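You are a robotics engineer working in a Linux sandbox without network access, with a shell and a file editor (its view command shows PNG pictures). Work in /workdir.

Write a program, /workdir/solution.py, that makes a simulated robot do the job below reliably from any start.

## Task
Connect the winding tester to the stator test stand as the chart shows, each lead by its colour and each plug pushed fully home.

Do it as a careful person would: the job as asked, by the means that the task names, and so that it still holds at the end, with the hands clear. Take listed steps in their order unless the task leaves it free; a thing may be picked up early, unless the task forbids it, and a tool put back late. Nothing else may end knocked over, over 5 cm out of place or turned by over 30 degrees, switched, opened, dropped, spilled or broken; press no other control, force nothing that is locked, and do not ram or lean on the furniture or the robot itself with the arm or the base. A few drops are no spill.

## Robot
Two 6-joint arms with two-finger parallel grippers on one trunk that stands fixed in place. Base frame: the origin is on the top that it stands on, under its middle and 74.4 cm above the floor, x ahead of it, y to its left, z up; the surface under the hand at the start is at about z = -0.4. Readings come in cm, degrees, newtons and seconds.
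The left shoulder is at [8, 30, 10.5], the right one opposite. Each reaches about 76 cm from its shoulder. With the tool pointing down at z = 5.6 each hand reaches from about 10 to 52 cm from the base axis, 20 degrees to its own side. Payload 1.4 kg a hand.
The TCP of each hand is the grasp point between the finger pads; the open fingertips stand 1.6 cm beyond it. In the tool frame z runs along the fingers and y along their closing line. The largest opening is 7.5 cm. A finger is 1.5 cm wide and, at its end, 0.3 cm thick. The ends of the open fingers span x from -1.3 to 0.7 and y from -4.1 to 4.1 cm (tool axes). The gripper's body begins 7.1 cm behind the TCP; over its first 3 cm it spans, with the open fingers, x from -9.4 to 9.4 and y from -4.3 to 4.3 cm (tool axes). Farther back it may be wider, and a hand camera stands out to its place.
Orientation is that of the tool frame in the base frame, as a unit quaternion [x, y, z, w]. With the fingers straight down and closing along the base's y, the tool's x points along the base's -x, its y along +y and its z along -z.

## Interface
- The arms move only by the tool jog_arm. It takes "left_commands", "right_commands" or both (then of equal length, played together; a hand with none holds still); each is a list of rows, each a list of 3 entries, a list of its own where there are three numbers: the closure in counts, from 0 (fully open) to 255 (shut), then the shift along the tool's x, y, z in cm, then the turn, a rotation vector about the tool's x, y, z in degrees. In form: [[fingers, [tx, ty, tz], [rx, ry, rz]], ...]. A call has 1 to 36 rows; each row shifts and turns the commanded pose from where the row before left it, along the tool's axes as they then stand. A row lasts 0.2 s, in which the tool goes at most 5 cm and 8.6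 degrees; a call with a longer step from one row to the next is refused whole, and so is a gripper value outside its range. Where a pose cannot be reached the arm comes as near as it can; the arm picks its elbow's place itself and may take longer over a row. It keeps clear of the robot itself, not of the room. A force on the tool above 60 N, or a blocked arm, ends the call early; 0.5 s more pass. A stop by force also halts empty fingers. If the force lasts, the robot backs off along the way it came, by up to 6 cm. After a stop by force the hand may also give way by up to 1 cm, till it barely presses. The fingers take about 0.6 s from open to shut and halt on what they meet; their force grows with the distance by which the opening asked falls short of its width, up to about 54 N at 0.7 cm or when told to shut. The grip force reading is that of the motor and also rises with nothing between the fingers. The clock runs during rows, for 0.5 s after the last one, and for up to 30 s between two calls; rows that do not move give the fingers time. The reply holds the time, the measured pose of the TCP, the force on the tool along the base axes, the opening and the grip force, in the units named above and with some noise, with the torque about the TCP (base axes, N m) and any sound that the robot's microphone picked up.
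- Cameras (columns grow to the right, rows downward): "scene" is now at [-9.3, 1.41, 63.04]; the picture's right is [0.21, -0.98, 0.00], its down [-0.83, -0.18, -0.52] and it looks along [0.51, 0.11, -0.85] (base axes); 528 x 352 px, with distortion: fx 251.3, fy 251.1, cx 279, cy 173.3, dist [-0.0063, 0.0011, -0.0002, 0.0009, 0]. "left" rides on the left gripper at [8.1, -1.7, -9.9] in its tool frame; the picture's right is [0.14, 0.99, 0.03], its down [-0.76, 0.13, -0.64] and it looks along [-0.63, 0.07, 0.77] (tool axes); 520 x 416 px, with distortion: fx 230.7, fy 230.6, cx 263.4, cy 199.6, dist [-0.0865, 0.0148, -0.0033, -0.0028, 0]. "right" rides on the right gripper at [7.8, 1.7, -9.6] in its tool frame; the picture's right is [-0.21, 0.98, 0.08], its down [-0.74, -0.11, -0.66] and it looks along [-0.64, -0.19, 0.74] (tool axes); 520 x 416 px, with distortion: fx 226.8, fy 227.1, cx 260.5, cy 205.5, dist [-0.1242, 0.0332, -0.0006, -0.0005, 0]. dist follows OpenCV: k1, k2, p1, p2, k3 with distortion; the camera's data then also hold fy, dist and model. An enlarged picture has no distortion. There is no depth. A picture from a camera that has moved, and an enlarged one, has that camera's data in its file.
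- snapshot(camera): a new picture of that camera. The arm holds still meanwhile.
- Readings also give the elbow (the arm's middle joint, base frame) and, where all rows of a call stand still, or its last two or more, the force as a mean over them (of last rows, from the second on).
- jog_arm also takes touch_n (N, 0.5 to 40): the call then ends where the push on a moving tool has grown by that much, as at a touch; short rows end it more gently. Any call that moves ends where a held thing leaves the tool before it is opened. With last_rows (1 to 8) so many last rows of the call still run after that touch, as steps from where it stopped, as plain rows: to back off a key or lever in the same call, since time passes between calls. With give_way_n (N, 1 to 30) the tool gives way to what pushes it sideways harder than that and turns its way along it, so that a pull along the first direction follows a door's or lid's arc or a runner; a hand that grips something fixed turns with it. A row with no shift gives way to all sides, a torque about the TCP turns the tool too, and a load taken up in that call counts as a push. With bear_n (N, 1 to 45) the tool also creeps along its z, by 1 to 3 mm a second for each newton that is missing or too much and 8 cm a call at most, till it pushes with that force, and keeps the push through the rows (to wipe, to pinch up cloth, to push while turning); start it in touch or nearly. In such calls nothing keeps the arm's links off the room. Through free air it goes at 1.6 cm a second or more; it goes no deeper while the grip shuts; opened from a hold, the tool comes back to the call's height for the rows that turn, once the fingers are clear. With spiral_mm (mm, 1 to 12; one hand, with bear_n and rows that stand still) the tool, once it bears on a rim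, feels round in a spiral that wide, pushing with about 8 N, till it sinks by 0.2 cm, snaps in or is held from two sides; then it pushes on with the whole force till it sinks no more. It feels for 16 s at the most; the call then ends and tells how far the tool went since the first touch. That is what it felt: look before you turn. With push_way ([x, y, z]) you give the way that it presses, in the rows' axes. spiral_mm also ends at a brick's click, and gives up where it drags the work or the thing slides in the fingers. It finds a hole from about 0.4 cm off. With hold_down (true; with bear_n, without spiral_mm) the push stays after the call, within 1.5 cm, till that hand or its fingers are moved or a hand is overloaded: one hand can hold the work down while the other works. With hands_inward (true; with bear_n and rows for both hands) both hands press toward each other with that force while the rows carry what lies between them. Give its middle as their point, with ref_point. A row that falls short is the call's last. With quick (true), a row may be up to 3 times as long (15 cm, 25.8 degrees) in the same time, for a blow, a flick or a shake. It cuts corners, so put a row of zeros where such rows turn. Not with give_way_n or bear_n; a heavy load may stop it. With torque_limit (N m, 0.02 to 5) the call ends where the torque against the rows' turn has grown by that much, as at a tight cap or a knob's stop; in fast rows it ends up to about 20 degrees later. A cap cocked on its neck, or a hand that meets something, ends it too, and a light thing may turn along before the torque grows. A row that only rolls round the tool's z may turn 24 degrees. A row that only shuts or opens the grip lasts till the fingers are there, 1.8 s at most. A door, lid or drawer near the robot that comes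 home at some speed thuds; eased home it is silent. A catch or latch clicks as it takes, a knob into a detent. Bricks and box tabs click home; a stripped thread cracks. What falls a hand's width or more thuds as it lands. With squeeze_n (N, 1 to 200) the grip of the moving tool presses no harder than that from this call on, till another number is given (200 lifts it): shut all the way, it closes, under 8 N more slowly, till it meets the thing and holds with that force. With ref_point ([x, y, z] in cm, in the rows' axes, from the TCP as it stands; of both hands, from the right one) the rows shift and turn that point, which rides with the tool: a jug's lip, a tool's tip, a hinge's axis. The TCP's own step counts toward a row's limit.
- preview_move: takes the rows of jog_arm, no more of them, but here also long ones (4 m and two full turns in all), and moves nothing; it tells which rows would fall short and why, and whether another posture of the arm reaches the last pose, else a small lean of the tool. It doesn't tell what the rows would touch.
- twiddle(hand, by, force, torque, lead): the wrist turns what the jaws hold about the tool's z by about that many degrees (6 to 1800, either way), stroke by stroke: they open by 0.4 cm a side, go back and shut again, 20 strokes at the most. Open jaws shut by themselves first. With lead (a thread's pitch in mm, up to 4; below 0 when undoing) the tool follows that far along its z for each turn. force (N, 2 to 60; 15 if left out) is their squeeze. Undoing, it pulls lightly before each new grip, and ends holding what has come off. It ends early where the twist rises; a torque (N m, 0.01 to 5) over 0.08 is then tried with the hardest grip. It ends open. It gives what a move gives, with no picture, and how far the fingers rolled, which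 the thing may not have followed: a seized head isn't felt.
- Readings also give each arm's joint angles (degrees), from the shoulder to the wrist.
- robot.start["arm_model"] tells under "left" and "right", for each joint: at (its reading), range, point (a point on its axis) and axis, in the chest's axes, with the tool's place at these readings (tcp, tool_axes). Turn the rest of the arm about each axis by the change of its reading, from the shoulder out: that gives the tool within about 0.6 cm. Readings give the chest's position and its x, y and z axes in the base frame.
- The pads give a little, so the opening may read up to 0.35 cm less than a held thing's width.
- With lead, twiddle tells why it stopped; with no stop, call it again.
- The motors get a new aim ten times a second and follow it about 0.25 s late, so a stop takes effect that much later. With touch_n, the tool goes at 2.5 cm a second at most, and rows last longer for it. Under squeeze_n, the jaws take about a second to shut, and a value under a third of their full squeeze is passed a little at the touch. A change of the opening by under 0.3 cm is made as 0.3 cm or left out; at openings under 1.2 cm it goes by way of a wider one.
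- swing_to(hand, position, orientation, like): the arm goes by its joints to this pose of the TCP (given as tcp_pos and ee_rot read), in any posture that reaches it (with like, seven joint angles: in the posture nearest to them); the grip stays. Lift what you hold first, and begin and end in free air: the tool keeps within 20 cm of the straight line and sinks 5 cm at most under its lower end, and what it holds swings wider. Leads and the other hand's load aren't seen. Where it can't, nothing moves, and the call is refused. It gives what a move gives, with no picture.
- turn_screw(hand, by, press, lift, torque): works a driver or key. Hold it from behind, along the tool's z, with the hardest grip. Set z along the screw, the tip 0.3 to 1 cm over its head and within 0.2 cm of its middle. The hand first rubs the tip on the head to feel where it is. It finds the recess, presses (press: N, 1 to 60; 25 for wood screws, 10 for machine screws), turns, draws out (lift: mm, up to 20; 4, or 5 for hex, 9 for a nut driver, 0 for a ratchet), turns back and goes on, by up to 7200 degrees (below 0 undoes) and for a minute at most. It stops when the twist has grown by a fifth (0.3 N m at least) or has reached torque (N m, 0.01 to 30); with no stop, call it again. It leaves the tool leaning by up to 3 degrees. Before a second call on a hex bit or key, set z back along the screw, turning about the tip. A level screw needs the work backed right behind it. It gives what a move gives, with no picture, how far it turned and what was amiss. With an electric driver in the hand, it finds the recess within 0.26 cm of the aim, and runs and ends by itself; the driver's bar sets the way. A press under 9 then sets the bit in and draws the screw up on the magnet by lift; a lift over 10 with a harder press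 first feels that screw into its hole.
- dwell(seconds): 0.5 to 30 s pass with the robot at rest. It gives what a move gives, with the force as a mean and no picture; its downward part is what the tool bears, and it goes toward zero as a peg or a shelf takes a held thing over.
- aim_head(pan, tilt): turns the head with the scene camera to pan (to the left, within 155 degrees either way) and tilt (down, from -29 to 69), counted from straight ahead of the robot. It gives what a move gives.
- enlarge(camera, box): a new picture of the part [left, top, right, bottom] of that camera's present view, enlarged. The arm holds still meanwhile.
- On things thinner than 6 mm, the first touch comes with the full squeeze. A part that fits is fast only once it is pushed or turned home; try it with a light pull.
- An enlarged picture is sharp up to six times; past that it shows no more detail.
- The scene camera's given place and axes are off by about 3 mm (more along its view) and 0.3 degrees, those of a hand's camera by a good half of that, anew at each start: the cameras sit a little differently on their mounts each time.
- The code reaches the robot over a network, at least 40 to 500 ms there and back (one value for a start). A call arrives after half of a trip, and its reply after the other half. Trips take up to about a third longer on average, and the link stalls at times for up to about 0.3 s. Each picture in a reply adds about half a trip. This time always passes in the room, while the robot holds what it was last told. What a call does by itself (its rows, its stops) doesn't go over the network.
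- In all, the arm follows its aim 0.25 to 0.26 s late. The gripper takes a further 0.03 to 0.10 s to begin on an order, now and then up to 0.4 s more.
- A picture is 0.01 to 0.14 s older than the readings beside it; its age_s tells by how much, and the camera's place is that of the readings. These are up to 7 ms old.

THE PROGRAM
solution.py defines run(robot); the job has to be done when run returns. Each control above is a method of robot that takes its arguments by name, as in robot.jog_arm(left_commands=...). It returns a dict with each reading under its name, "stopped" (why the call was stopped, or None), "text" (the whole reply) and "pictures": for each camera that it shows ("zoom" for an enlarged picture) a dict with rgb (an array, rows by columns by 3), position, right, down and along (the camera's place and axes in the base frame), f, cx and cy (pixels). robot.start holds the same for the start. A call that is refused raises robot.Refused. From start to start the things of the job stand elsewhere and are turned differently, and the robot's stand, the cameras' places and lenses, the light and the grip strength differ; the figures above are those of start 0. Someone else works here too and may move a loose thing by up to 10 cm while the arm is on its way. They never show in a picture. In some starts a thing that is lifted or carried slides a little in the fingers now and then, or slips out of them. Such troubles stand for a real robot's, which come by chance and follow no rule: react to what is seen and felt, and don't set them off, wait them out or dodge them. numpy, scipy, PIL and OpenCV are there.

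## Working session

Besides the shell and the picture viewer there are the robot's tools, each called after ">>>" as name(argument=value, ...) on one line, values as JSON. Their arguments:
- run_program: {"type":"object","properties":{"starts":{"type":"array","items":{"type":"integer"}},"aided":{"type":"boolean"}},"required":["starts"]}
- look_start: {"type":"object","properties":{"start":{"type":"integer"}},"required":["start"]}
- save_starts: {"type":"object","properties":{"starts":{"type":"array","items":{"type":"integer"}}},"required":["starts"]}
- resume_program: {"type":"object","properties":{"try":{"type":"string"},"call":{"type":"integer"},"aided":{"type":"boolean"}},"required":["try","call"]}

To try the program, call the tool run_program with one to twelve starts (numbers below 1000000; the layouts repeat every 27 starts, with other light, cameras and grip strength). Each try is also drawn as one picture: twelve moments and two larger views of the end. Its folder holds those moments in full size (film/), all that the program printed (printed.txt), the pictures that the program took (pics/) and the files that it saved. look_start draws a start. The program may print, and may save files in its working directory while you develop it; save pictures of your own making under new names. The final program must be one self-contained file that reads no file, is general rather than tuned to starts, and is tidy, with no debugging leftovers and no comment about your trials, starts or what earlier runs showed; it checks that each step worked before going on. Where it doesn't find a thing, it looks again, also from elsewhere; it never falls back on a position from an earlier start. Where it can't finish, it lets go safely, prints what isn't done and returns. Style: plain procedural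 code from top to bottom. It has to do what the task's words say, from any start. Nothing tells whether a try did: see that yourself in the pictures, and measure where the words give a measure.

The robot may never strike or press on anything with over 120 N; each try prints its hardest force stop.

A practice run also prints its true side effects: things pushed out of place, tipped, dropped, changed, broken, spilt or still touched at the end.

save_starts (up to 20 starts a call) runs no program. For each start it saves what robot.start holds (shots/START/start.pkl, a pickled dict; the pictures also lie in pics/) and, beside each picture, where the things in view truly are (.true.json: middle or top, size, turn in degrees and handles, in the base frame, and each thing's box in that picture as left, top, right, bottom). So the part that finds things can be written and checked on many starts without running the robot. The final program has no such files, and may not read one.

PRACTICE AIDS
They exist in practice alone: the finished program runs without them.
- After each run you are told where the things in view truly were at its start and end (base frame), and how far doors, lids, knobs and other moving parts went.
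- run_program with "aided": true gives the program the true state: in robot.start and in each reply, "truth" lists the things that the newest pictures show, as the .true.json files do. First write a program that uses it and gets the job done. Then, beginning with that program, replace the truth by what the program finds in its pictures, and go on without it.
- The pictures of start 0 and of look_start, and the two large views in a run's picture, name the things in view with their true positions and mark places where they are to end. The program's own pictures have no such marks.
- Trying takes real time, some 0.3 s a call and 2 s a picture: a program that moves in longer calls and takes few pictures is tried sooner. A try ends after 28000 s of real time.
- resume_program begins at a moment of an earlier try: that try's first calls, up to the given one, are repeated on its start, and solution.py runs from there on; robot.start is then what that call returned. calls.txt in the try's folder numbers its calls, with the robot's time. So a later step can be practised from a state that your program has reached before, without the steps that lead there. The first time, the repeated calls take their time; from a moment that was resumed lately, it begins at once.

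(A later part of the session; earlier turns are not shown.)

```bash
cd /workdir && cat parts/10_head.py parts/40_arms.py
```

```text
"""Connect the winding tester to the stator test stand as the chart shows.

Lengths are in cm and angles in degrees. A pose is a pair (position, 3 x 3 axes).
The sizes of the things are nominal; the scale seen at the sockets multiplies them.
"""
import itertools
import re

import cv2
import numpy as np
from scipy import ndimage
from scipy.optimize import least_squares, linear_sum_assignment
from scipy.sparse.csgraph import shortest_path
from scipy.spatial.distance import cdist
from scipy.spatial.transform import Rotation

HANDS = ("left", "right")
OTHER = {"left": "right", "right": "left"}
SIDE = {"left": 1.0, "right": -1.0}
COLOURS = ("red", "yellow", "blue", "black", "green")
TINTS = {"red": (1.05, -0.1), "yellow": (0.17, -1.2), "blue": (-0.45, 0.55), "green": (-0.8, -0.55)}
UP = np.array([0.0, 0.0, 1.0])
HALF_TURN = np.zeros(3), np.diag([-1.0, -1.0, 1.0])

SOCKET_PITCH = 4.445
SOCKET_HEIGHT = 3.89
DISC_RADIUS = 0.88
DEVICE_WIDTH = 24.0
DEVICE_DEPTH = 13.0
PANEL_HEIGHT = {"tester": 11.2, "stand": 7.4}
FOOT_HEIGHT = 1.5
STATOR_MIDDLE = np.array([7.95, 0.0, 8.1])
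STATOR_RADIUS = 6.5
# The blocks that make up a device: front, rear, width and height. The stand has a panel, a foot, wires and the stator.
BLOCKS = {"tester": [(0, DEVICE_DEPTH, DEVICE_WIDTH, PANEL_HEIGHT["tester"])],
          "stand": [(0, 2.3, DEVICE_WIDTH, PANEL_HEIGHT["stand"]), (0, DEVICE_DEPTH, DEVICE_WIDTH, FOOT_HEIGHT),
                    (1.0, 3.5, 19.0, 10.0), (3.5, DEVICE_DEPTH, 2 * STATOR_RADIUS, STATOR_MIDDLE[2] + STATOR_RADIUS)]}
PLUG_HALF = np.array([1.667, 0.695, 0.695])
PLUG_ROUNDING = 0.3
PIN_LENGTH = 1.76
CABLE_LENGTH = 46.0
# How much wider than a plug the fingers stand if they hold it so.
SQUARELY, WITH_CABLE, BY_EDGES = 0.12, 0.42, 0.6

FULL_OPENING = 7.5
FINGER_CORNER = np.array([0.5, 0.0, 1.5])
PAD = np.array([-0.2, 0.0, 1.05])
FINGER_RIDGES = np.array([(x, y, -1.0) for x in (0, -1) for y in (-0.33, 0.33)])
FINGER_SLOPE = ((0, 1.33, 3.1, 4.9, 5.64, 6.2, 6.6), (1.13, 2.43, 4.3, 5.93, 6.9, 8.2, 9.9))
FRICTION = np.array([0.35, 0.8, 0.85, 1.0, 0.55, 0.45])
STIFFNESS = np.radians([80.0, 80.0, 80.0, 10.0, 10.0, 10.0])
ARM_DOUBT = np.array([1.0, 1.0, 1.0, 2.5, 2.0, 2.5, 0.5, 0.4, 0.4, 0.15, 0.15, 0.15, 0.7, 0.7, 0.7])
STRAIGHT_ELBOW = 24.0
PARKED = (26.0, 42.0, 25.0)
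BENCH_MIDDLE = (28.0, 0.0)
PLUGGING_TILT = 41.0
PLUGGING_PAD = np.array([-0.45, 0.0, 1.02])
PICK_OPENING = 2.6
HOVER = 5.5
OFF_PLUG = np.array([-2.5, 0.0, 4.5])
FLEX = 0.03
MOST_STRAIN = 20.0
MOST_GIVE = 17.0
SNAG_LAG = 5.0
PULLING_LAG = 16.0
BRACING = 7.0
HEAVING = 14.0
ASTRAY = 3.2
MOST_STEPS = 45
MOST_SETBACKS = 12
HOLDING = 30.0
RESTING_HOLD = 3.0
TIP_PULL = 6.0
GENTLE_SQUEEZE = 6.0
FIRM_SQUEEZE = 18.0
FULL_SQUEEZE = 200.0
ENTERED = 0.75
FIRST_PUSH = 5.0
ENTERING_PUSH = 9.0
FIRM_PUSH = 17.0
HARD_PUSH = 27.0
BEARING_DOWN = 12.0
ROLLS = (0, 15, 30)
TWISTS = (0, 15, -15, 15, -15, 15, -15, 0)
HOLE_SEARCH = ((0, 0), (0, 0), (0.1, -0.05), (0, 0.14), (0, -0.13), (-0.1, 0),
               (0, 0.3), (0, -0.27), (0, 0.45), (0, 0.6))

# The level that the head camera's pictures are laid on. Each hand learns the work's true height by its own camera.
BENCH_LEVEL = -0.55
HEAD_POSES = ((0, 55), (0, 46), (15, 62), (-15, 62))
MAP_X = (4.0, 64.0)
MAP_Y = (-56.0, 54.0)
MAP_RES = 10.0
PRINT_RES = 20.0
MARK_SPACING = {"tester": 13, "stand": 5}
LEAST_MARKS = 7
PIXEL_ORIGIN = 0.5


# ---------------------------------------------------------------- geometry

def unit(v):
    return np.asarray(v, float) / np.linalg.norm(v, axis=-1, keepdims=True)


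def turn(vector):
    return Rotation.from_rotvec(np.radians(vector)).as_matrix()


def turn_vector(axes):
    return np.degrees(Rotation.from_matrix(axes).as_rotvec())


def heading(direction):
    return np.degrees(np.arctan2(direction[1], direction[0]))


def wrap(angle):
    return (angle + 180.0) % 360.0 - 180.0


def chain(outer, inner):
    return outer[0] + outer[1] @ inner[0], outer[1] @ inner[1]


def invert(pose):
    return -pose[1].T @ pose[0], pose[1].T


def place(pose, points):
    return pose[0] + np.asarray(points, float) @ pose[1].T


def nudge(pose, change):
    """The pose shifted along and turned about its own axes."""
    return chain(pose, (np.asarray(change[:3], float), turn(change[3:])))


def gap(pose, goal):
    """Shift and turn, in the outer axes, that lead from the pose to the goal."""
    return np.r_[goal[0] - pose[0], turn_vector(goal[1] @ pose[1].T)]


# ---------------------------------------------------------------- pictures

def as_view(picture):
    axes = np.array([picture["right"], picture["down"], picture["along"]], float).T
    return {"image": np.asarray(picture["rgb"], np.float32),
            "pose": (np.array(picture["position"], float), Rotation.from_matrix(axes).as_matrix()),
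            "f": np.array([picture["f"], picture.get("fy", picture["f"])], float),
            "centre": np.array([picture["cx"], picture["cy"]], float) - PIXEL_ORIGIN,
            "dist": picture.get("dist")}


def project(view, points):
    local = (np.asarray(points, float) - view["pose"][0]) @ view["pose"][1]
    depth = np.maximum(local[..., 2], 1e-3)
    x, y = np.clip(local[..., 0] / depth, -50, 50), np.clip(local[..., 1] / depth, -50, 50)
    if view["dist"] is not None:
        k1, k2, p1, p2, k3 = view["dist"]
        r2 = np.minimum(x * x + y * y, 3.0)
        radial = 1 + r2 * (k1 + r2 * (k2 + r2 * k3))
        x, y = (x * radial + 2 * p1 * x * y + p2 * (r2 + 2 * x * x),
                y * radial + p1 * (r2 + 2 * y * y) + 2 * p2 * x * y)
    return np.stack([x, y], -1) * view["f"] + view["centre"]


def resample(view, points):
    """The picture's colours at a grid of points, and how far inside the picture each lies."""
    pixels = project(view, points).astype(np.float32)
    rows, columns = view["image"].shape[:2]
    inside = np.minimum(pixels, [columns - 1, rows - 1] - pixels).min(-1)
    pixels = np.clip(pixels, -2, max(rows, columns) + 2)
    image = cv2.remap(view["image"], pixels, None, cv2.INTER_CUBIC, borderMode=cv2.BORDER_REPLICATE)
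    return np.clip(image, 0, 255), inside


def sample(image, pixels):
    """Bilinear samples at an array of (column, row) pairs."""
    pixels = np.asarray(pixels, np.float32)
    flat = pixels.reshape(-1, pixels.shape[-2], 2)
    values = cv2.remap(image, flat, None, cv2.INTER_LINEAR, borderMode=cv2.BORDER_REPLICATE)
    return values.reshape(pixels.shape[:-1] + image.shape[2:])


def blur(image, sigma):
    return cv2.GaussianBlur(image, (0, 0), sigma)


def map_points(height):
    x, y = np.meshgrid(np.arange(MAP_X[1], MAP_X[0], -1 / MAP_RES),
                       np.arange(MAP_Y[1], MAP_Y[0], -1 / MAP_RES), indexing="ij")
    return np.stack([x, y, np.full_like(x, height)], -1)


def map_pixels(points):
    points = np.asarray(points, float)
    return np.stack([MAP_Y[1] - points[..., 1], MAP_X[1] - points[..., 0]], -1) * MAP_RES


def distance_to(part):
    """A map of how far it is to this part of the map."""
    return cv2.distanceTransform((~part).astype(np.uint8), cv2.DIST_L2, cv2.DIST_MASK_PRECISE) / MAP_RES


def table_map(views, height):
    """The pictures laid together on a level plane, as if seen from above, and where any of them shows it."""
    images, seen = [], []
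    for strip in np.array_split(map_points(height), 12):
        parts, insides = zip(*(resample(view, strip) for view in views))
        images.append(np.choose(np.argmax(insides, axis=0)[..., None], parts))
        seen.append(np.max(insides, axis=0) > 0)
    return np.concatenate(images), np.concatenate(seen)


def peak_offset(before, at, after):
    """Where the parabola through three samples peaks, counted from the middle one."""
    return np.clip(0.5 * (after - before) / np.maximum(2 * at - before - after, 1e-9), -1, 1)


def circle(count):
    angles = np.arange(count) * 2 * np.pi / count
    return np.stack([np.cos(angles), np.sin(angles)], -1)


# ---------------------------------------------------------------- the arms
# Each arm has the maker's model, in which rows are commanded, and a fitted one,
# which tells where the hand truly is among the things that the head camera has seen.

def read_pose(reply, hand):
    return np.array(reply[f"{hand}_tcp_pos"], float), Rotation.from_quat(reply[f"{hand}_ee_rot"]).as_matrix()


def new_arm(start, hand):
    given = start["arm_model"][hand]
    chest = np.array(start["chest position"], float), np.array(start["chest axes"], float).T
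    moving = np.linalg.norm(given["axis"], axis=1) > 0.5
    tool = np.array(given["tcp"], float), Rotation.from_matrix(np.transpose(given["tool_axes"])).as_matrix()
    model = {"at": np.array(given["at"])[moving], "range": np.array(given["range"])[moving],
             "points": place(chest, given["point"])[moving],
             "axes": unit(np.array(given["axis"])[moving] @ chest[1].T), "tool": chain(chest, tool)}
    model["range"][2, 0] = STRAIGHT_ELBOW
    return {"model": model, "fitted": model, "moving": moving, "sightings": [],
            "mount": chain(invert(read_pose(start, hand)), as_view(start["pictures"][hand])["pose"]),
            "aim": model["at"], "lead": np.outer([-1, 1], FRICTION), "gauged": False,
            "opening": FULL_OPENING, "held": None, "roll": 0.0, "most_lag": SNAG_LAG, "tried": [], "middles": []}


def link_frames(model, joints):
    """For rows of joint angles: the tool's poses, and each joint's places and axes."""
    joints = np.atleast_2d(joints)
    position, axes = np.zeros((len(joints), 3)), np.eye(3)
    anchors, hinges = [], []
    for axis, point, angles in zip(model["axes"], model["points"], (joints - model["at"]).T):
        anchors.append(position + axes @ point)
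        axes = axes @ turn(np.outer(angles, axis))
        hinges.append(axes @ axis)
        position = anchors[-1] - axes @ point
    return chain((position, axes), model["tool"]), np.array(anchors), np.array(hinges)


def forward(model, joints):
    """For rows of joint angles: the tool's positions, its axes, and their change with each joint."""
    (position, axes), anchors, hinges = link_frames(model, joints)
    shifts = np.radians(np.cross(hinges, position - anchors))
    return position, axes, np.concatenate([shifts, hinges], -1).transpose(1, 2, 0)


def pose_at(model, joints):
    position, axes, _ = forward(model, joints)
    return position[0], axes[0]


def solve(model, poses):
    """Joint angles for a list of tool poses, and how many degrees each keeps from the joints' limits."""
    positions, axes = np.array([pose[0] for pose in poses]), np.array([pose[1] for pose in poses])
    joints = np.tile(model["at"], (len(poses), 1))
    low, high = model["range"].T
    for _ in range(30):
        position, turned, rates = forward(model, joints)
        error = np.c_[positions - position, turn_vector(axes @ turned.transpose(0, 2, 1))]
        if np.abs(error).max() < 1e-3:
            break
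        back = rates.transpose(0, 2, 1)
        step = np.linalg.solve(back @ rates + 1e-4 * np.eye(6), back @ error[..., None])[..., 0]
        joints = joints + step / np.maximum(np.abs(step).max(1, keepdims=True) / 20, 1)
        joints = np.c_[np.clip(joints, low, high)[:, :5], wrap(joints[:, 5])]
    room = np.minimum(joints - low, high - joints).min(1)
    return joints, np.where(np.abs(error).max(1) < 0.05, room, -90.0)


def read_joints(cell, hand):
    """The joint readings, sharpened by the finer reading of the tool's position."""
    arm = cell[hand]
    joints = np.array(cell["reply"][f"{hand}_joint angles"], float)[arm["moving"]]
    position, _, rates = forward(arm["model"], joints)
    return joints + np.linalg.pinv(rates[0, :3]) @ (read_pose(cell["reply"], hand)[0] - position[0])


def tool_pose(cell, hand):
    return pose_at(cell[hand]["fitted"], read_joints(cell, hand))


def hand_axes(yaw, tilt, lean=0.0):
    """Fingers down, their sloping side facing yaw, their tips swung forward by tilt and leftward by lean."""
    return turn([0, 0, yaw]) @ turn([lean, 0, 0]) @ turn([0, 180 - tilt, 0])


def add_sighting(cell, hand, camera):
    """Refits the arm's model to one more sighting of where its camera truly is."""
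    arm = cell[hand]
    arm["sightings"].append((read_joints(cell, hand), chain(camera, invert(arm["mount"]))))
    joints, tools = zip(*arm["sightings"])

    def fitted(errors):
        model, shift = arm["model"], errors[6:9]
        return {**model, "at": model["at"] - errors[:6], "points": model["points"] + shift,
                "tool": nudge((model["tool"][0] + shift, model["tool"][1]), errors[9:])}

    def misfit(errors):
        position, axes, _ = forward(fitted(errors), joints)
        shifts = np.array([tool[0] for tool in tools]) - position
        turns = turn_vector(np.array([tool[1] for tool in tools]) @ axes.transpose(0, 2, 1))
        return np.r_[np.arcsinh(np.r_[shifts / 0.15, turns / 0.4]).ravel(), errors / ARM_DOUBT]

    fit = least_squares(misfit, np.zeros(15))
    note("arm fit", hand, fit.x, fit.cost)  #DBG
    arm["fitted"] = fitted(fit.x)


def rows_through(arm, aims):
    poses = list(zip(*forward(arm["model"], [arm["aim"], *aims])[:2]))
    closure = round(255 * (1 - arm["opening"] / FULL_OPENING))
    steps = [chain(invert(before), after) for before, after in zip(poses, poses[1:])]
    return [[closure, shift.round(6).tolist(), turn_vector(axes).round(6).tolist()] for shift, axes in steps]


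def jog(cell, hand, aims, **options):
    """Gives the arm these aims, one a row. False if the robot refused, stopped it or let it fall short."""
    arm = cell[hand]
    for first in range(0, len(aims), 36):
        part = aims[first:first + 36]
        try:
            reply = cell["reply"] = cell["robot"].jog_arm(**{f"{hand}_commands": rows_through(arm, part)}, **options)
        except cell["robot"].Refused:
            note("!! REFUSED")  #DBG
            return False
        cell["snaps"] += "snap" in str(reply.get("heard"))
        for l in [l for l in reply["text"].splitlines() if not l.startswith(("left_", "right_", "chest", "head", "time", "stops so")) and "allow a turn" not in l and "so far" not in l]: note("SAYS", l)  #DBG
        short = re.search(r"out of reach.*?row (\d+)", reply["text"])
        if reply["stopped"]:
            note("STOPPED", hand, reply["stopped"])  #DBG
            for each in HANDS:
                cell[each].update(aim=read_joints(cell, each), gauged=False)
            return False
        if short:
            arm.update(aim=np.mean([arm["aim"], *part][int(short[1]) - 1:int(short[1]) + 1], axis=0), gauged=False)
            return False
        arm["aim"] = part[-1]
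    note("    drive", hand[0], len(aims), "q", read_joints(cell, hand).round(), "lead", aims[-1] - read_joints(cell, hand), "tcp", reply[hand + "_tcp_pos"], "F", reply[hand + "_contact_force"], "w", reply[hand + "_width"])  #DBG
    return True


def paced(arm, path, pace):
    """Aims, pace cm apart, that lead from the present one through these joint angles."""
    aims = []
    for first, last in zip([arm["aim"], *path], path):
        position, axes, _ = forward(arm["model"], np.linspace(first, last, 60))
        turns = np.linalg.norm(turn_vector(axes[1:] @ axes[:-1].transpose(0, 2, 1)), axis=1)
        cost = np.r_[0, np.cumsum(np.maximum(np.linalg.norm(np.diff(position, axis=0), axis=1) / pace,
                                             turns / min(7.5, 3 * pace)) + 1e-9)]
        marks = np.linspace(0, cost[-1], int(np.ceil(cost[-1])) + 1)[1:]
        aims.extend(first + np.outer(np.interp(marks, cost, np.linspace(0, 1, 60)), last - first))
    return aims


def drive(cell, hand, path, pace=3.0, rest=0):
    """Leads the arm's aim through these joint angles and rests some rows. False if the robot stopped it."""
    aims = [cell[hand]["aim"], *paced(cell[hand], path, pace)]
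    return jog(cell, hand, aims[1:] + aims[-1:] * rest)


def held_back(cell, hand):
    """Whether a joint trails its aim by much more than its friction."""
    return np.abs(cell[hand]["aim"] - read_joints(cell, hand)).max() > cell[hand]["most_lag"]


def carry(cell, hand, path, pace):
    """Like drive, in short stages. Where the lead holds the hand back, the hand gives way and stops."""
    arm = cell[hand]
    aims = [arm["aim"], *paced(arm, path, pace)]
    stage = max(round(4.5 / pace), 2)
    for first in range(1, len(aims), stage):
        if not jog(cell, hand, aims[first:first + stage]):
            return False
        if held_back(cell, hand):
            note("!! SNAG", (arm["aim"] - read_joints(cell, hand)).round())  #DBG
            jog(cell, hand, aims[max(first - stage - 1, 0):first + stage][::-1])
            return False
    return True


def set_fingers(cell, hand, opening, squeeze=FULL_SQUEEZE):
    """Opens or shuts the fingers and tells the width that they come to."""
    cell[hand]["opening"] = opening
    jog(cell, hand, 4 * [cell[hand]["aim"]], squeeze_n=squeeze)
    return cell["reply"][f"{hand}_width"]


def leads(arm, ways):
    """How far the aim has to run ahead of each joint that is to turn this way (-1, 0 or 1)."""
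    return arm["lead"].mean(0) + ways * (arm["lead"][1] - arm["lead"][0]) / 2


def strained(arm, joints, point, force, ways=0):
    """The aim beyond these joint angles that makes a point of the tool bear on something with this force."""
    _, axes, rates = forward(arm["fitted"], joints)
    beyond = rates[0].T @ np.r_[np.degrees(force), np.cross(axes[0] @ point, force)] / 100 / STIFFNESS
    beyond /= max(np.abs(beyond).max() / MOST_STRAIN, np.linalg.norm(rates[0, :3] @ beyond) / MOST_GIVE, 1)
    return np.clip(joints + beyond + leads(arm, ways), *(arm["model"]["range"] + [1, -1]).T)


def relax(cell, hand, share=1.0, pace=2.0):
    """Brings the arm's aim back to where the arm is, or by a share of the way there."""
    arm = cell[hand]
    at_ease = read_joints(cell, hand) + leads(arm, 0)
    return drive(cell, hand, [arm["aim"] + share * (at_ease - arm["aim"])], pace, rest=1)


def move(cell, hand, path, pace=3.0):
    """Like drive, but makes up for the joints' friction."""
    corners = np.array([read_joints(cell, hand), *path])
    ways = np.clip(np.diff(corners, axis=0) / 0.3, -1, 1)
    aims = corners + leads(cell[hand], 0.85 * np.r_[ways[:1], ways])
    return carry(cell, hand, aims, pace) if cell[hand]["held"] else drive(cell, hand, aims, pace, rest=2)


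def settle(cell, hand, goal, within, free):
    """Creeps up on these joint angles till no joint leaves the tool off by more than within cm.

    What is left over in free air tells the joints' friction in this posture."""
    arm = cell[hand]
    levers = np.maximum(np.linalg.norm(forward(arm["model"], goal)[2][0, :3], axis=0), 0.1)
    for _ in range(2):
        before = read_joints(cell, hand)
        ways = np.sign(goal - before) * (np.abs(goal - before) * levers > within)
        if not ways.any():
            break
        aim = np.where(ways, goal, before) + leads(arm, ways)
        if not drive(cell, hand, [before + leads(arm, 0), aim], rest=3):
            break
        ahead = aim - read_joints(cell, hand)
        note("  settle", hand, goal - before, "->", goal - read_joints(cell, hand), "lead", ahead)  #DBG
        for row, way in enumerate((-1, 1)):
            learnt = np.clip(ahead, way * FRICTION - 1.0, way * FRICTION + 1.0)
            arm["lead"][row] += np.where(free & (ways == way), 0.8 * (learnt - arm["lead"][row]), 0)


def gauge(cell, hand):
    """Rocks all joints in free air to learn their friction and where the robot's aim lies."""
    arm = cell[hand]
    middle, rock = arm["aim"], 4.0 * np.array([1, 1, -1, 1, 1, 1])
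    behind = []
    for way in (1, -1):
        if not drive(cell, hand, [middle - way * rock / 2, middle + way * rock], pace=1.0, rest=3):
            return
        behind.append(arm["aim"] - read_joints(cell, hand))
    arm.update(aim=arm["aim"] - np.mean(behind, axis=0), gauged=True,
               lead=np.outer([-1, 1], np.abs(behind[0] - behind[1]) / 2))
    note("gauge", hand, np.mean(behind, axis=0), arm["lead"][1])  #DBG


# ---------------------------------------------------------------- keeping clear

def hand_cloud(arm, opening):
    """Points on the fingers, the gripper's body, its motor and its camera, in the tool's frame."""
    points = []
    for up in np.arange(0, 6.7, 1.1):
        ahead = np.interp(up, *FINGER_SLOPE)
        points += [(FINGER_CORNER[0] - along, side * (opening / 2 + 0.3 + 0.33 * up), FINGER_CORNER[2] - up)
                   for along in (0, ahead / 2, ahead) for side in (-1, 1)]
    points += itertools.product((-9.4, -6, -3, 0), (-4.6, 0, 4.6), (-5.5, -9.5))
    points += [(3.3 * x - 4.4, 3.3 * y, z) for x, y in circle(6) for z in (-14, -20)]
    points += list(place(arm["mount"], list(itertools.product((-1.6, 1.6), (-1.6, 1.6), (0, -2.6)))))
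    return np.array(points, float)


def on_device(device, points):
    """Where points lie that are given in nominal sizes, from the middle of the panel's lower edge."""
    return place(device["pose"], (np.asarray(points) - SOCKET_HEIGHT * UP) * device["scale"])


def device_boxes(device):
    """Boxes (pose, low corner, high corner) that hold a device and the plugs in it."""
    boxes = [([front, -width / 2, 0], [rear, width / 2, top]) for front, rear, width, top in BLOCKS[device["kind"]]]
    for colour in device["plugged"]:
        socket = np.array([0, (2 - device["sockets"][colour]) * SOCKET_PITCH, SOCKET_HEIGHT])
        boxes.append((socket - PLUG_HALF * [2, 1, 1], socket + PLUG_HALF * [0, 1, 1]))
    return [(device["pose"], *((np.array(box) - SOCKET_HEIGHT * UP) * device["scale"])) for box in boxes]


def box_distance(box, points):
    local = place(invert(box[0]), points)
    beyond = np.maximum(box[1] - local, local - box[2])
    return np.linalg.norm(np.maximum(beyond, 0), axis=-1) + np.minimum(beyond.max(-1), 0)


def room_at(cell, points):
    """How far points are from the devices, the trunk and the arms' feet."""
    distances = [box_distance(box, points) for device in cell["devices"].values() for box in device_boxes(device)]
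    distances.append(np.linalg.norm(points[..., :2], axis=-1) - 7.0)
    for hand in HANDS:
        foot = cell[hand]["model"]["points"][0]
        distances.append(np.maximum(np.linalg.norm((points - foot)[..., :2], axis=-1) - 6.5, points[..., 2] - 16))
    return np.min(distances, axis=0)


def arm_cloud(arm, joints, opening):
    """For rows of joint angles, balls (centres and radii) that stand for the links, the hand and its plug."""
    (position, axes), anchors, hinges = link_frames(arm["fitted"], joints)
    cloud = hand_cloud(arm, opening)
    if arm["held"]:
        cloud = np.r_[cloud, place(arm["held"], [[PLUG_HALF[0] + PIN_LENGTH, 0, 0]])]
    wrist_motor = anchors[4] + 2.8 * hinges[4] * np.sign((anchors[4] - anchors[5])[0] @ hinges[4, 0])
    links = np.concatenate([np.linspace(anchors[2], anchors[3], 8), anchors[4:], [wrist_motor]]).transpose(1, 0, 2)
    return (np.concatenate([position[:, None] + cloud @ axes.transpose(0, 2, 1), links], axis=1),
            np.r_[np.zeros(len(cloud)), np.linspace(6.5, 4.0, 8), 4.0, 4.0, 4.4])


def present_cloud(cell, hand):
    return arm_cloud(cell[hand], read_joints(cell, hand), cell[hand]["opening"])


def clearance(cell, hand, joints, opening):
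    """For rows of joint angles, how near the arm and its plug come to anything but the bench."""
    centres, radii = arm_cloud(cell[hand], joints, opening)
    beside = present_cloud(cell, OTHER[hand])
    return np.minimum((room_at(cell, centres) - radii).min(1), cloud_gap((centres, radii), beside))


def cloud_gap(moving, standing):
    """For each posture of one arm, how near it comes to any of the other's, allowing for the gaps between balls."""
    others, radii = standing[0].reshape(-1, 3), np.tile(standing[1], len(standing[0]))
    return np.array([(cdist(centres, others) - moving[1][:, None] - radii).min() - 2.0 for centres in moving[0]])


def shifted(pose, shift):
    return pose[0] + shift, pose[1]


def travel(cell, hand, goal, pace=3.5):
    """Takes the tool to a pose, on the lowest way that keeps clear. False if it didn't get there.

    A held plug goes over the cables, so that its pin doesn't scoop one up."""
    arm = cell[hand]
    here, now = tool_pose(cell, hand), read_joints(cell, hand)
    best = -np.inf, None
    for rise, back in ((4 if arm["held"] else 0, 0), (3, 0), (2, 4), (7, 0), (6, 7), (12, 0), (12, 7), (18, 0), (0, 0)):
        top = min(here[0][2], goal[0][2]) + rise
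        vias = [shifted(pose, [-back, 0, max(top - pose[0][2], 0)]) for pose in (here, goal)] if rise else []
        path, room = solve(arm["fitted"], vias + [goal])
        if room[-1] < 0:
            return False
        path[room < 0] = np.clip(path[room < 0], *(arm["model"]["range"] + [3, -3]).T)
        fine = np.concatenate([np.linspace(first, last, 25) for first, last in zip([now, *path], path)])
        clear = clearance(cell, hand, fine, arm["opening"])
        heights = forward(arm["fitted"], fine)[0][:, 2]
        spare = min(clear.min() - min(2.5, clear[0], clear[-1]),
                    heights.min() - min(cell["table"] + 6, heights[0], heights[-1])) - 0.7 * (room.min() < 0)
        if spare > best[0]:
            best = spare, path
        if spare > -0.3:
            break
    note("  travel", hand, best[0], rise, room.min(), goal[0])  #DBG
    return best[0] > -2.0 and move(cell, hand, best[1], pace)


def glide(cell, hand, goal, pace=1.5, within=None):
    """Takes the tool to a pose in a straight line. False if it didn't get there."""
    here = tool_pose(cell, hand)
    change = gap(here, goal)
    count = int(max(np.linalg.norm(change[:3]) / 5, np.linalg.norm(change[3:]) / 10)) + 1
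    path, room = solve(cell[hand]["fitted"], [(here[0] + share * change[:3], turn(share * change[3:]) @ here[1])
                                              for share in np.arange(1, count + 1) / count])
    if room.min() < 0 or not move(cell, hand, path, pace):
        return False
    if within:
        settle(cell, hand, path[-1], within, goal[0][2] > cell["table"] + 3)
    return True


def park(cell, hand):
    """Takes a hand up and out of the head camera's view of the work."""
    goal = np.array(PARKED) * [1, SIDE[hand], 1], hand_axes(30 * SIDE[hand], 35)
    if np.linalg.norm(tool_pose(cell, hand)[0] - goal[0]) > 5:
        travel(cell, hand, goal, 4.5)
    if not cell[hand]["gauged"]:
        gauge(cell, hand)
```

```bash
cd /workdir && cat parts/60_handling.py parts/90_job.py
```

```text
# ---------------------------------------------------------------- picking up and laying down
# A grip is the tool's pose in the frame of a plug that lies on the bench.

def grip_pose(cell, axes, along=0.0):
    """The grip whose pads lie that far ahead of their place for plugging, with the fingertips clear of the bench."""
    tips = np.array([FINGER_CORNER + [-x, side * (PICK_OPENING / 2 + 0.3), 0]
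                     for x in (0, FINGER_SLOPE[1][0]) for side in (-1, 1)]) @ axes.T
    x, _, z = PLUGGING_PAD - axes @ PAD
    height = max(z, 0.05 - tips[:, 2].min())
    return np.array([x + along, -tips[:, 1].mean(), height - PLUG_HALF[2] * cell["scale"]]), axes


def plugging_grip(cell):
    """Leaning back so far that the gripper stays behind the plug's front."""
    return grip_pose(cell, hand_axes(0, PLUGGING_TILT))


def ease(cell, hand, tools):
    """For each pose of the tool, from 0 to 1, how easily the hand gets there; below 0 if it doesn't."""
    joints, room = solve(cell[hand]["fitted"], tools)
    return np.minimum(np.minimum((room - 3) / 12, (clearance(cell, hand, joints, PICK_OPENING) - 0.3) / 1.5), 1)


def times_tried(cell, hand, tools):
    """For each pose of the tool, how often the hand has gone there for a plug since the last one went home."""
    return np.array([sum(np.linalg.norm(tool[0] - tried[0]) < 3 and np.trace(tool[1].T @ tried[1]) > 2.88
                         for tried in cell[hand]["tried"]) for tool in tools])


def meets_body(cell, hand, tool):
    """Whether the robot would stop the hand short of this pose, to keep it off its own body."""
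    arm = cell[hand]
    rows = rows_through(arm, solve(arm["fitted"], [raised(tool, HOVER), shifted(tool, [-0.5, 0, -0.3])])[0])
    text = cell["robot"].preview_move(**{f"{hand}_commands": rows})["text"]
    if "every" not in text: note("preview", text)  #DBG
    return bool(re.search(r"row 2: [^;)]*body", text))


def ready_to_plug(cell, hand, colour, plug):
    """Whether the hand can take the plug with the plugging grip where it lies."""
    tool = chain(plug, plugging_grip(cell))
    note("ready?", ease(cell, hand, [tool, shifted(tool, HOVER * UP)]), room_round(cell, colour, plug))  #DBG
    return (room_round(cell, colour, plug) > 0.4 and ease(cell, hand, [tool, shifted(tool, HOVER * UP)]).min() > 0.2
            and not times_tried(cell, hand, [tool])[0] and not meets_body(cell, hand, tool))


def choose_grip(cell, hands, colour, plug):
    """Merit, hand and grip of the best way to pick a plug up, rather with the first of the hands; or None."""
    styles = np.array(list(itertools.product((0, 180), (-28, -14, 0, 14, 28, 42), (-24, -12, 0, 12, 24),
                                             (-0.4, 0, 0.3))))
    grips = [grip_pose(cell, hand_axes(flip, tilt, lean), along) for flip, tilt, lean, along in styles]
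    tools = [chain(plug, grip) for grip in grips]
    fingers = np.array(list(itertools.product((-0.6, -0.2, 0.2), (-1.5, -1.1, 0, 1.1, 1.5), [0])))
    spots = place(plug, fingers + np.outer(styles[:, 3], [1, 0, 0])[:, None])
    room = sample(room_on_bench(cell, colour), map_pixels(spots))
    merits = 2 * np.minimum(room, 0.4).mean(1) - np.abs(styles - [0, 14, 0, 0.3]) @ [0.008, 0.012, 0.04, 0.2]
    options = []
    for hand in hands:
        easy = np.minimum(ease(cell, hand, tools), ease(cell, hand, [raised(tool, HOVER) for tool in tools]))
        options += [(merit + each - 1.5 * (hand != hands[0]), hand, grip)
                    for merit, each, grip in zip(merits - times_tried(cell, hand, tools), easy, grips) if each > 0]
    while options:
        merit, hand, grip = max(options, key=lambda option: option[0])
        note("grip", merit, hand, styles[[g is grip for g in grips]])  #DBG
        if not meets_body(cell, hand, chain(plug, grip)):
            return merit, hand, grip
        options = [option for option in options if option[1] != hand or np.trace(option[2][1].T @ grip[1]) < 2.95]
    return None


def raised(tool, height):
    """The tool drawn up from a plug, without brushing it sideways."""
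    across = tool[1][:, 1]
    return shifted(tool, height * unit(UP - across[2] * across))


def free_spots(cell, colour, plug):
    """Poses for laying a plug down, as positions and axes, and how awkward each is.

    A plug that is pushed straight back along its cable would throw it into a loop."""
    grid = np.array(list(itertools.product(np.arange(18, 42, 2), np.arange(-42, 43, 2), np.arange(-90, 91, 15))))
    positions, axes = np.c_[grid[:, :2], np.full(len(grid), plug[0][2])], turn(np.outer(grid[:, 2], UP))
    around = np.array(list(itertools.product(np.arange(-3, 3.1), (-1.2, 0, 1.2), [0])))
    around = positions[:, None] + around @ axes.transpose(0, 2, 1)
    free = np.minimum(sample(room_on_bench(cell, colour), map_pixels(around)), room_at(cell, around) - 2).min(1)
    tail_shifts = positions - 8 * axes[:, :, 0] - place(plug, [-8, 0, 0])
    pulled, straight = tail_shifts @ plug[1][:, 0], np.maximum(axes[:, :, 0] @ plug[1][:, 0], 0)
    cost = (2 * np.maximum(2 - free, 0) ** 2 + 0.008 * np.abs(wrap(grid[:, 2] - heading(plug[1][:, 0])))
            + 0.08 * np.linalg.norm(tail_shifts, axis=1) + 0.1 * np.maximum(pulled, 0)
            + 0.2 * np.maximum(-pulled - 5, 0) * straight)
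    for device in cell["devices"].values():
        for other in device["plugged"]:
            anchor = place(socket_pose(device, other, device["pose"]), [-6, 0, 0])
            cost += np.maximum(8 - np.linalg.norm(positions - anchor, axis=1), 0)
            if other == colour:
                span = np.linalg.norm(positions - 4 * axes[:, :, 0] - anchor, axis=1)
                cost += np.maximum(span - 0.82 * CABLE_LENGTH * cell["scale"], 0) ** 2
    return positions, axes, cost


def choose_spot(cell, hand, spots, taker, grips, spring):
    """The least awkward spot where this hand can lay its plug and the taker can use one of the grips, or None.

    The cable may turn the plug by spring degrees once it is let go."""
    positions, axes, cost = spots
    for part in np.array_split(np.argsort(cost)[:np.sum(cost < cost.min() + 9)], 8):
        poses = list(zip(positions[part], axes[part]))
        if not poses:
            break
        laying = [ease(cell, hand, [shifted(chain(pose, invert(cell[hand]["held"])), rise * UP) for pose in poses])
                  for rise in (0, HOVER)]
        taking = [[ease(cell, taker, [chain(nudge(pose, [0, 0, 0, 0, 0, yaw]), grip) for pose in poses])
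                   for yaw in {0, spring}] for grip in grips]
        easy = (np.minimum(np.min(laying, axis=0) + 0.25, np.max(taking, axis=0).min(0))
                - times_tried(cell, taker, [chain(pose, grips[0]) for pose in poses]))
        if easy.max() > 0.4:
            best = np.where(easy > 0.4, cost[part] - easy, np.inf).argmin()
            note("spot", poses[best][0], heading(poses[best][1][:, 0]), cost[part][best], easy[best])  #DBG
            return poses[best]
    note("!! NO SPOT")  #DBG
    return None


def sight_plug(cell, hand, colour, guess, search):
    """The pose of a lying plug in the hand camera's picture, or None. It may be rolled, or propped up at its tail."""
    view = close_up(cell, hand, guess[0], 6 + 3 * search)
    doubt = [0.4 + search / 2, 0.4 + search / 2, 0.3, 12, 3, 3 + 5 * search]
    found, best, off = None, 0.4, 7.5 * search
    for roll, slope, yaw in ((0, 0, 0), (30, 0, 0), (-30, 0, 0), (0, 0, off), (0, 0, -off), (0, off, 0)):
        propped = shifted(upright(guess), np.radians(slope) * PLUG_HALF[0] * UP)
        lying = nudge(propped, [0, 0, 0, roll_of(guess), slope, 0])
        pose, quality = fit_plug(cell, view, colour, lying, doubt, search, (roll, 0, yaw))
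        note("sight", colour, search, roll, slope or yaw, "off", chain(invert(lying), pose)[0], turn_vector(level(guess)[1].T @ pose[1]), quality)  #DBG
        merit = quality - 0.3 * max(abs(pose[0][2] - lying[0][2]) - 0.4, 0) - 0.05 * any((roll, slope, yaw))
        if merit > best:
            if slope: note("!! sloped", search)  #DBG
            found, best = pose, merit
        if best > 0.75:
            break
    return chain(found, HALF_TURN) if found and search > 1 and turned_round(view, colour, found) else found


def holds_plug(cell, hand, wider=BY_EDGES):
    """Whether the fingers stand as wide as one plug, or at most so much wider."""
    return -0.3 < cell["reply"][f"{hand}_width"] - 2 * PLUG_HALF[1] * cell["scale"] < wider


def record_grip(cell, hand, plug):
    """Records how a plug that lies between the fingers sits in the hand once they have squared it up."""
    position, axes = chain(invert(tool_pose(cell, hand)), plug)
    ahead, left = unit(axes[:, 0] * [1, 0, 1]), np.array([0, np.sign(axes[1, 1]), 0])
    cell[hand]["held"] = position * [1, 0, 1], np.array([ahead, left, np.cross(ahead, left)]).T
    note("rel", place(invert((position, axes)), PAD), np.degrees(np.arcsin(ahead[2])), cell["reply"][hand + "_contact_force"])  #DBG


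def feels_plug(cell, hand):
    """Shuts the fingers gently and tells whether they find a plug square between them, and nothing else."""
    set_fingers(cell, hand, 0.0, GENTLE_SQUEEZE)
    note("gentle", cell["reply"][hand + "_width"] - 2 * PLUG_HALF[1] * cell["scale"], cell["reply"][hand + "_grip_force"])  #DBG
    return holds_plug(cell, hand, SQUARELY)


def room_round(cell, colour, plug):
    """How far other leads keep from a lying plug and the places of the fingers beside it."""
    around = place(plug, list(itertools.product(np.arange(-2, 2.1, 0.5), np.arange(-1.5, 1.6, 0.5), [0])))
    return sample(room_on_bench(cell, colour), map_pixels(around)).min()


def midway(arm):
    """How far along the tool's y the hand's camera sees the middle between the fingers."""
    return np.median(arm["middles"] or [0.0])


def tool_on(cell, hand, plug, planned, grip):
    """The tool's pose for a grip. As far as the arm can, it follows the plug's slope and most of its roll."""
    lean = np.degrees(np.arctan(grip[1][2, 1] / grip[1][1, 1]))
    askew = roll_of(plug) and wrap(4 * (roll_of(plug) - lean)) / 4
    roll = np.sign(askew) * np.clip(abs(askew) - 8, 0, 24)
    poses = [shifted(nudge(upright(plug), [0, 0, 0, each, 0, 0]), 0.012 * abs(each) * UP)
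             for each in (roll, roll / 2, 0)]
    tools = [nudge(chain(pose, grip), [0, -midway(cell[hand]), 0, 0, 0, 0]) for pose in poses + [(plug[0], planned[1])]]
    if roll: note("!! rolled", round(roll_of(plug)), round(roll), np.r_[ease(cell, hand, tools[:3]) > 0, True].argmax())  #DBG
    return tools[np.r_[ease(cell, hand, tools[:3]) > 0, True].argmax()]


def grasp(cell, hand, colour, guess, planned, grip):
    """From close by, brings the fingers round a plug and shuts them. Tells where it lies, or None if they missed it.

    Among other leads they go gently, and higher up if they seem to have caught a cable with the plug."""
    arm = cell[hand]
    plug = sight_plug(cell, hand, colour, guess, 0.8) or guess
    crowded = room_round(cell, colour, plug) < 0.3
    for rise in (0.0, 0.4):
        around = raised(tool_on(cell, hand, plug, planned, grip), rise)
        if not glide(cell, hand, around, 0.7, within=0.12) or held_back(cell, hand):
            return None
        plug = sight_plug(cell, hand, colour, plug, 0.5) or plug
        if rise or not crowded or feels_plug(cell, hand) or cell["reply"][f"{hand}_width"] < 1.0:
            break
        note("!! wide", round(cell["reply"][hand + "_width"] - 2 * PLUG_HALF[1] * cell["scale"], 2))  #DBG
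        set_fingers(cell, hand, PICK_OPENING)
    record_grip(cell, hand, plug)
    set_fingers(cell, hand, 0.0, FIRM_SQUEEZE if crowded else FULL_SQUEEZE)
    if not holds_plug(cell, hand, WITH_CABLE if crowded else BY_EDGES):
        note("TAKE FAILED", cell["reply"][hand + "_width"])  #DBG
        snapshot(cell, hand)  #DBG
        arm["held"] = None
    return arm["held"] and upright(plug)


def take(cell, hand, colour, planned, grip):
    """Goes to a plug and grips it. Tells where it lies, or None if it isn't in the hand."""
    arm = cell[hand]
    arm["tried"].append(chain(planned, grip))
    arm["opening"] = PICK_OPENING + 1.0
    if not travel(cell, hand, raised(chain(planned, grip), HOVER)):
        return None
    plug = sight_plug(cell, hand, colour, planned, 2.0)
    if plug and plug[1][:, 0] @ planned[1][:, 0] < 0:
        note("!! reversed")  #DBG
        planned, grip = chain(planned, HALF_TURN), chain(HALF_TURN, grip)
    if not plug or not glide(cell, hand, raised(tool_on(cell, hand, plug, planned, grip), 2.4), within=0.15):
        note("TAKE FAILED", "unseen")  #DBG
        return None
    arm["opening"] = PICK_OPENING
    return grasp(cell, hand, colour, plug, planned, grip)


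def slip_out(cell, hand, colour, plug):
    """Draws a gripped plug lengthwise from under any cable that lies across it."""
    along = np.arange(-4.0, 3.6, 0.2)
    crossed = along[sample(room_on_bench(cell, colour), map_pixels(place(plug, np.outer(along, [1, 0, 0])))) < 0.3]
    if len(crossed):
        tool = tool_pose(cell, hand)
        fingers = place(invert(plug), place(tool, FINGER_CORNER * UP))[0]
        way = crossed[crossed > fingers].min() - 5.5 if crossed.max() > fingers else crossed.max() + 6.0
        note("!! slip", round(way, 1))  #DBG
        goal = shifted(tool, plug[1] @ [way, 0, 0.3])
        if ease(cell, hand, [goal])[0] > 0:
            glide(cell, hand, goal)


def lift(cell, hand):
    """Draws the gripped plug up from the bench and takes a full grip. False if it isn't in the hand then."""
    risen = glide(cell, hand, raised(tool_pose(cell, hand), HOVER))
    return risen and set_fingers(cell, hand, 0.0) and holds_plug(cell, hand)


def set_down(cell, hand, spot):
    """Carries the plug to a spot on the bench and keeps hold of it."""
    goal = chain(spot, invert(cell[hand]["held"]))
    return (travel(cell, hand, shifted(goal, HOVER * UP), 2.5) and glide(cell, hand, goal, 1.0)
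            and holds_plug(cell, hand))


def tip_back(cell, hand, colour):
    """Changes to the plugging grip: the lightly shut pads turn on the plug, then part a little to let it lie flat."""
    arm, tool = cell[hand], tool_pose(cell, hand)
    plug = level(chain(tool, arm["held"]))
    tilt = np.degrees(np.arcsin(tool[1][:, 2] @ plug[1][:, 0]))
    pad = np.r_[place(tool, PAD)[:2], cell["table"] + PLUGGING_PAD[2]]
    turned = [plug[1] @ hand_axes(0, each) for each in np.linspace(tilt, PLUGGING_TILT, 5)]
    path, room = solve(arm["fitted"], [(pad - axes @ PAD, axes) for axes in turned])
    if room[-1] < 0:
        return False
    path = path[room >= 0]
    ways = np.clip(np.diff(path, axis=0, prepend=path[:1]) / 0.3, -1, 1)
    aims = [strained(arm, joints, PAD, plug[1] @ [1.0, 0, -4], way) for joints, way in zip(path, ways)]
    tipped = jog(cell, hand, 3 * [arm["aim"]], squeeze_n=1) and drive(cell, hand, aims, 1.2, rest=1)
    note("pivot", tilt, room.min(), "pad", (place(tool_pose(cell, hand), PAD) - pad) @ plug[1], "grip", cell["reply"][hand + "_grip_force"], cell["reply"][hand + "_width"])  #DBG
    relax(cell, hand)
    set_fingers(cell, hand, cell["reply"][f"{hand}_width"] + 0.25)
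    note("parted", arm["opening"], cell["reply"][hand + "_width"], cell["reply"][hand + "_grip_force"])  #DBG
    set_fingers(cell, hand, 0.0)
    along = place(invert(arm["held"]), PAD)[0]
    middle = np.r_[place(tool_pose(cell, hand), PAD)[:2], lying_height(cell)] - along * plug[1][:, 0]
    record_grip(cell, hand, (middle, plug[1]))
    return tipped and measure_held(cell, hand, colour)


def lay_ready(cell, hand, spots, taker, spring):
    """Carries the plug to one of the spots from which the taker can plug it in. False if it didn't get there."""
    spot = choose_spot(cell, hand, spots, taker, [plugging_grip(cell), grip_pose(cell, hand_axes(0, 14))], spring)
    note("!! laid")  #DBG
    return spot and set_down(cell, hand, spot)


def let_go(cell, hand):
    """Lays whatever the hand holds on the bench below it, opens the fingers and draws them up."""
    arm = cell[hand]
    if arm["held"] and cell["reply"][f"{hand}_width"] > 0.5:
        plug = chain(tool_pose(cell, hand), arm["held"])
        backs = np.outer(np.arange(12), [-1, 0, 0])
        below = plug[0] * [1, 1, 0] + (lying_height(cell) + 0.3) * UP + backs
        best = np.minimum(room_at(cell, below), 7).argmax()
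        glide(cell, hand, shifted(tool_pose(cell, hand), backs[best]))
        glide(cell, hand, shifted(tool_pose(cell, hand), (below[best] - plug[0]) * UP), 1.0)
    if arm["opening"] < PICK_OPENING:
        set_fingers(cell, hand, PICK_OPENING)
    arm["held"] = None
    if tool_pose(cell, hand)[0][2] < cell["table"] + HOVER:
        glide(cell, hand, raised(tool_pose(cell, hand), HOVER))


# ---------------------------------------------------------------- the job

def standing_out(cell, device, colour, view):
    """How far a plug stands out of its socket in a view of the panel, or None if it isn't there."""
    home = socket_places(device)[device["sockets"][colour]] - [PLUG_HALF[0] * cell["scale"], 0, 0], np.eye(3)
    pose, quality = max((fit_plug(cell, view, colour, shifted(home, [-out, 0, 0]), [0.4, 0.03, 0.01, 8, 0.5, 0.5], 0.2,
                                  front=0.3) for out in (0.0, 0.5, 1.0)), key=lambda fit: fit[1])
    note("seat", device["kind"], colour, device["plugged"][colour], home[0][0] - pose[0][0], quality)  #DBG
    return home[0][0] - pose[0][0] if quality > 0.12 else None


def look_round(cell):
    """With the hands out of the way, sees where the devices and the leads now are. Gives a view of each panel."""
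    for hand in HANDS:
        park(cell, hand)
    views = [follow_device(cell, device) for device in cell["devices"].values()]
    map_leads(cell)
    return views


def check_seats(cell):
    """Looks at the plugs that have snapped home and doubts those that no longer look it."""
    for device, view in zip(cell["devices"].values(), look_round(cell)):
        for colour, state in device["plugged"].items() if view else ():
            out = standing_out(cell, device, colour, view)
            if state == "home" and (loose_plugs(cell, colour, 1, 1.55) if out is None else out > 0.4):
                note("!! DOUBT", colour, device["kind"], out)  #DBG
                device["plugged"][colour] = "doubted"


def straying(pose, goal):
    """How far a pose has slid from another on the bench, with six degrees of turn counting as a cm."""
    change = gap(pose, goal)
    return max(np.linalg.norm(change[:2]), abs(change[5]) / 6)


def stand_astray(cell):
    poses = cell["devices"]["stand"]["pose"], cell["stand_place"]
    return straying(*(nudge(pose, [DEVICE_DEPTH / 2, 0, 0, 0, 0, 0]) for pose in poses)) > ASTRAY


def put_back(cell):
    """Takes the stand by its stator and draws it back to where it stood."""
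    stand = cell["devices"]["stand"]
    holds = {hand: stator_hold(cell, hand, (-10, 0, 10, 20)) for hand in HANDS}
    hand = max(HANDS, key=lambda each: holds[each][0])
    arm, hold = cell[hand], holds[hand][1]
    note("== BACK", hand, bool(hold), gap(stand["pose"], cell["stand_place"])[[0, 1, 5]].round(1))  #DBG
    if not hold:
        return
    if take_hold(cell, hand, hold):
        tool = tool_pose(cell, hand)
        change = gap(tool, chain(cell["stand_place"], chain(invert(stand["pose"]), tool))) * [1, 1, 0, 0, 0, 1]
        goals = [(tool[0] + share * change[:3], turn(share * change[3:]) @ tool[1]) for share in (1, 0.7, 0.4, 0)]
        path, room = solve(arm["fitted"], goals)
        goal, joints = goals[np.argmax(room > 0)], path[np.argmax(room > 0)]
        for _ in range(8):
            aim = arm["aim"] + 0.7 * (joints - read_joints(cell, hand))
            aim = np.clip(aim, joints - PULLING_LAG, joints + PULLING_LAG)
            if straying(tool_pose(cell, hand), goal) < 0.7 or not drive(cell, hand, [aim], 0.4, rest=2):
                break
            note("backing", gap(tool_pose(cell, hand), goal), arm["aim"] - read_joints(cell, hand))  #DBG
    leave_hold(cell, hand, hold)
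    look_round(cell)
    note("!! back", gap(stand["pose"], cell["stand_place"])[[0, 1, 5]].round(1))  #DBG


def open_devices(cell, colour):
    """The devices that still lack this lead, from left to right."""
    return sorted((device for device in cell["devices"].values() if colour not in device["plugged"]),
                  key=lambda device: -device["pose"][0][1])


def unfinished(cell, colour):
    return [device for device in cell["devices"].values() if device["plugged"].get(colour) not in ("home", "proved")]


def hanging_loop(cell, colour):
    """Points along the loop in which a lead will lie once it is connected, and its slack."""
    first, last = (socket_pose(device, colour, device["pose"]) for device in cell["devices"].values())
    slack = CABLE_LENGTH - np.linalg.norm(first[0] - last[0])
    out, share = [-12 - slack / 2, 0, 0], np.linspace(0, 1, 40)
    weights = np.stack([(1 - share) ** 3, 3 * share * (1 - share) ** 2, 3 * share ** 2 * (1 - share), share ** 3], -1)
    return weights @ [first[0], place(first, out), place(last, out), last[0]], slack


def next_lead(cell, setbacks, layings):
    """The lead to go on with: a begun one first, then one near the devices whose loop buries no loose plugs."""
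    left = [colour for colour in COLOURS if unfinished(cell, colour) and setbacks[colour] < MOST_SETBACKS]
    plugs = {colour: [pose[0] for _, pose in likely_plugs(cell, colour)[:len(open_devices(cell, colour))]]
             for colour in left}

    def buries(colour, other):
        loop, _ = hanging_loop(cell, colour)
        return sum(np.exp(-np.sum((loop - plug)[:, :2] ** 2, axis=1).min() / 20) for plug in plugs[other])

    def rank(colour):
        count = len(open_devices(cell, colour))
        ahead = max((place(invert(device["pose"]), plug)[0] + plug[0]
                     for plug in plugs[colour] for device in cell["devices"].values()), default=0)
        harm = sum(buries(colour, other) - buries(other, colour) for other in left)
        return (setbacks[colour] // (6 if count == 1 else 3), count, not layings[colour],
                harm - ahead / 50 - hanging_loop(cell, colour)[1] / 40)

    return min(left, key=rank, default=None)


def plan_end(cell, device, colour, plug):
    """Merit, picking hand, grip and plugging hand for one end of a lead. The grip is None for the plugging grip."""
    plugger = plugging_hand(cell, device, colour)
    if ready_to_plug(cell, plugger, colour, plug):
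        return np.inf, plugger, None, plugger
    return *(choose_grip(cell, [plugger, OTHER[plugger]], colour, plug) or (-np.inf, None, None)), plugger


def advance_lead(cell, colour, layings):
    """Plugs one end of a lead in, or lays it ready for that. False if neither came off."""
    for device in unfinished(cell, colour):
        if colour in device["plugged"]:
            return press_again(cell, plugging_hand(cell, device, colour), device, colour)
    devices = open_devices(cell, colour)
    plugs = sorted(seek_plugs(cell, colour, len(devices)), key=lambda plug: -plug[0][1])
    if len(plugs) < len(devices):
        devices = [min(devices, key=lambda device: abs(device["pose"][0][1] - plug[0][1])) for plug in plugs]
    plans = [(*plan_end(cell, device, colour, plug), device, plug) for device, plug in zip(devices, plugs)]
    _, hand, grip, plugger, device, plug = max(plans, key=lambda plan: plan[0], default=[None] * 6)
    if not hand:
        note("!! no way", colour, len(plugs))  #DBG
        tug_lead(cell, colour)
        return False
    note("== PLUG", colour, device["kind"], hand, plugger, "direct" if not grip else "flip" if grip[1][1, 1] < 0 else "fwd")  #DBG
    done = False
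    plug = take(cell, hand, colour, plug, grip or plugging_grip(cell))
    if plug:
        slip_out(cell, hand, colour, plug)
    if plug and lift(cell, hand):
        spots = free_spots(cell, colour, plug)
        spring = np.sign(heading(plug[1][:, 0])) * min(20 + 12 * layings[colour], 50)
        usable = hand == plugger and holds_plug(cell, hand, SQUARELY) and cell[hand]["held"][1][1, 1] > 0
        spot = usable and grip and choose_spot(cell, hand, spots, hand, [plugging_grip(cell)], 0)
        if not usable or grip and not spot:
            layings[colour] += 1
            done = lay_ready(cell, hand, spots, plugger, spring) and layings[colour] < 3
        elif not grip or set_down(cell, hand, spot) and tip_back(cell, hand, colour) and lift(cell, hand):
            layings[colour] = 0
            done = plug_in(cell, hand, device, colour)
            if cell[hand]["held"] and holds_plug(cell, hand):
                lay_ready(cell, hand, spots, plugger, spring)
    let_go(cell, hand)
    return done


def learn_work_place(cell):
    """Finds the devices, reads the chart and learns where the hands truly are. Tells what is amiss, or None."""
    if not survey_devices(cell):
        return "the tester and the test stand were not both found"
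    if not read_chart(cell):
        return "the chart could not be read"
    for hand in HANDS:
        cell[hand]["sightings"] = []
        placed = calibrate(cell, hand) or calibrate(cell, hand)
        park(cell, hand)
        if not placed:
            return f"the {hand} hand's camera did not find the panels"
    return None


def free_leads(cell):
    """Draws out any lead that a device stands on. True if there was one, so that the device now stands otherwise."""
    for count in range(4):
        look_round(cell)
        pinned = pinned_lead(cell)
        if not pinned or count == 3:
            return count > 0
        pull_free(cell, *pinned)


def connect_leads(cell):
    """Goes from lead to lead, with a look round after each step, till all are home or none can be helped."""
    setbacks, layings, returns = dict.fromkeys(COLOURS, 0), dict.fromkeys(COLOURS, 0), 0
    for _ in range(MOST_STEPS):
        look_round(cell)
        if stand_astray(cell) and returns < 4:
            put_back(cell)
            returns += 1
        if not next_lead(cell, setbacks, layings):
            check_seats(cell)
        colour = next_lead(cell, setbacks, layings)
        if checkpoint(cell) or sum(setbacks.values()) > 13: break  #DBG
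        if not colour:
            break
        if not advance_lead(cell, colour, layings):
            note("SETBACK", colour)  #DBG
            setbacks[colour] += 1
            if setbacks[colour] % 3 == 0 and open_devices(cell, colour):
                look_round(cell)
                tug_lead(cell, colour)
        elif not layings[colour]:
            for hand in HANDS:
                cell[hand]["tried"] = []
    for hand in HANDS:
        park(cell, hand)


def run(robot):
    cell = {"robot": robot, "reply": robot.start, "table": BENCH_LEVEL, "devices": {}, "snaps": 0,
            "lenses": {camera: as_view(picture) for camera, picture in robot.start["pictures"].items()}}
    for hand in HANDS:
        cell[hand] = new_arm(robot.start, hand)
    for hand in HANDS:
        park(cell, hand)
    amiss = learn_work_place(cell) or free_leads(cell) and learn_work_place(cell)
    if amiss:
        print(f"Not done: no lead is connected, because {amiss}.")
        return
    connect_leads(cell)
    for colour in COLOURS:
        for device in unfinished(cell, colour):
            print(f"Not done: the {colour} lead is not home in the {device['kind']}.")
```

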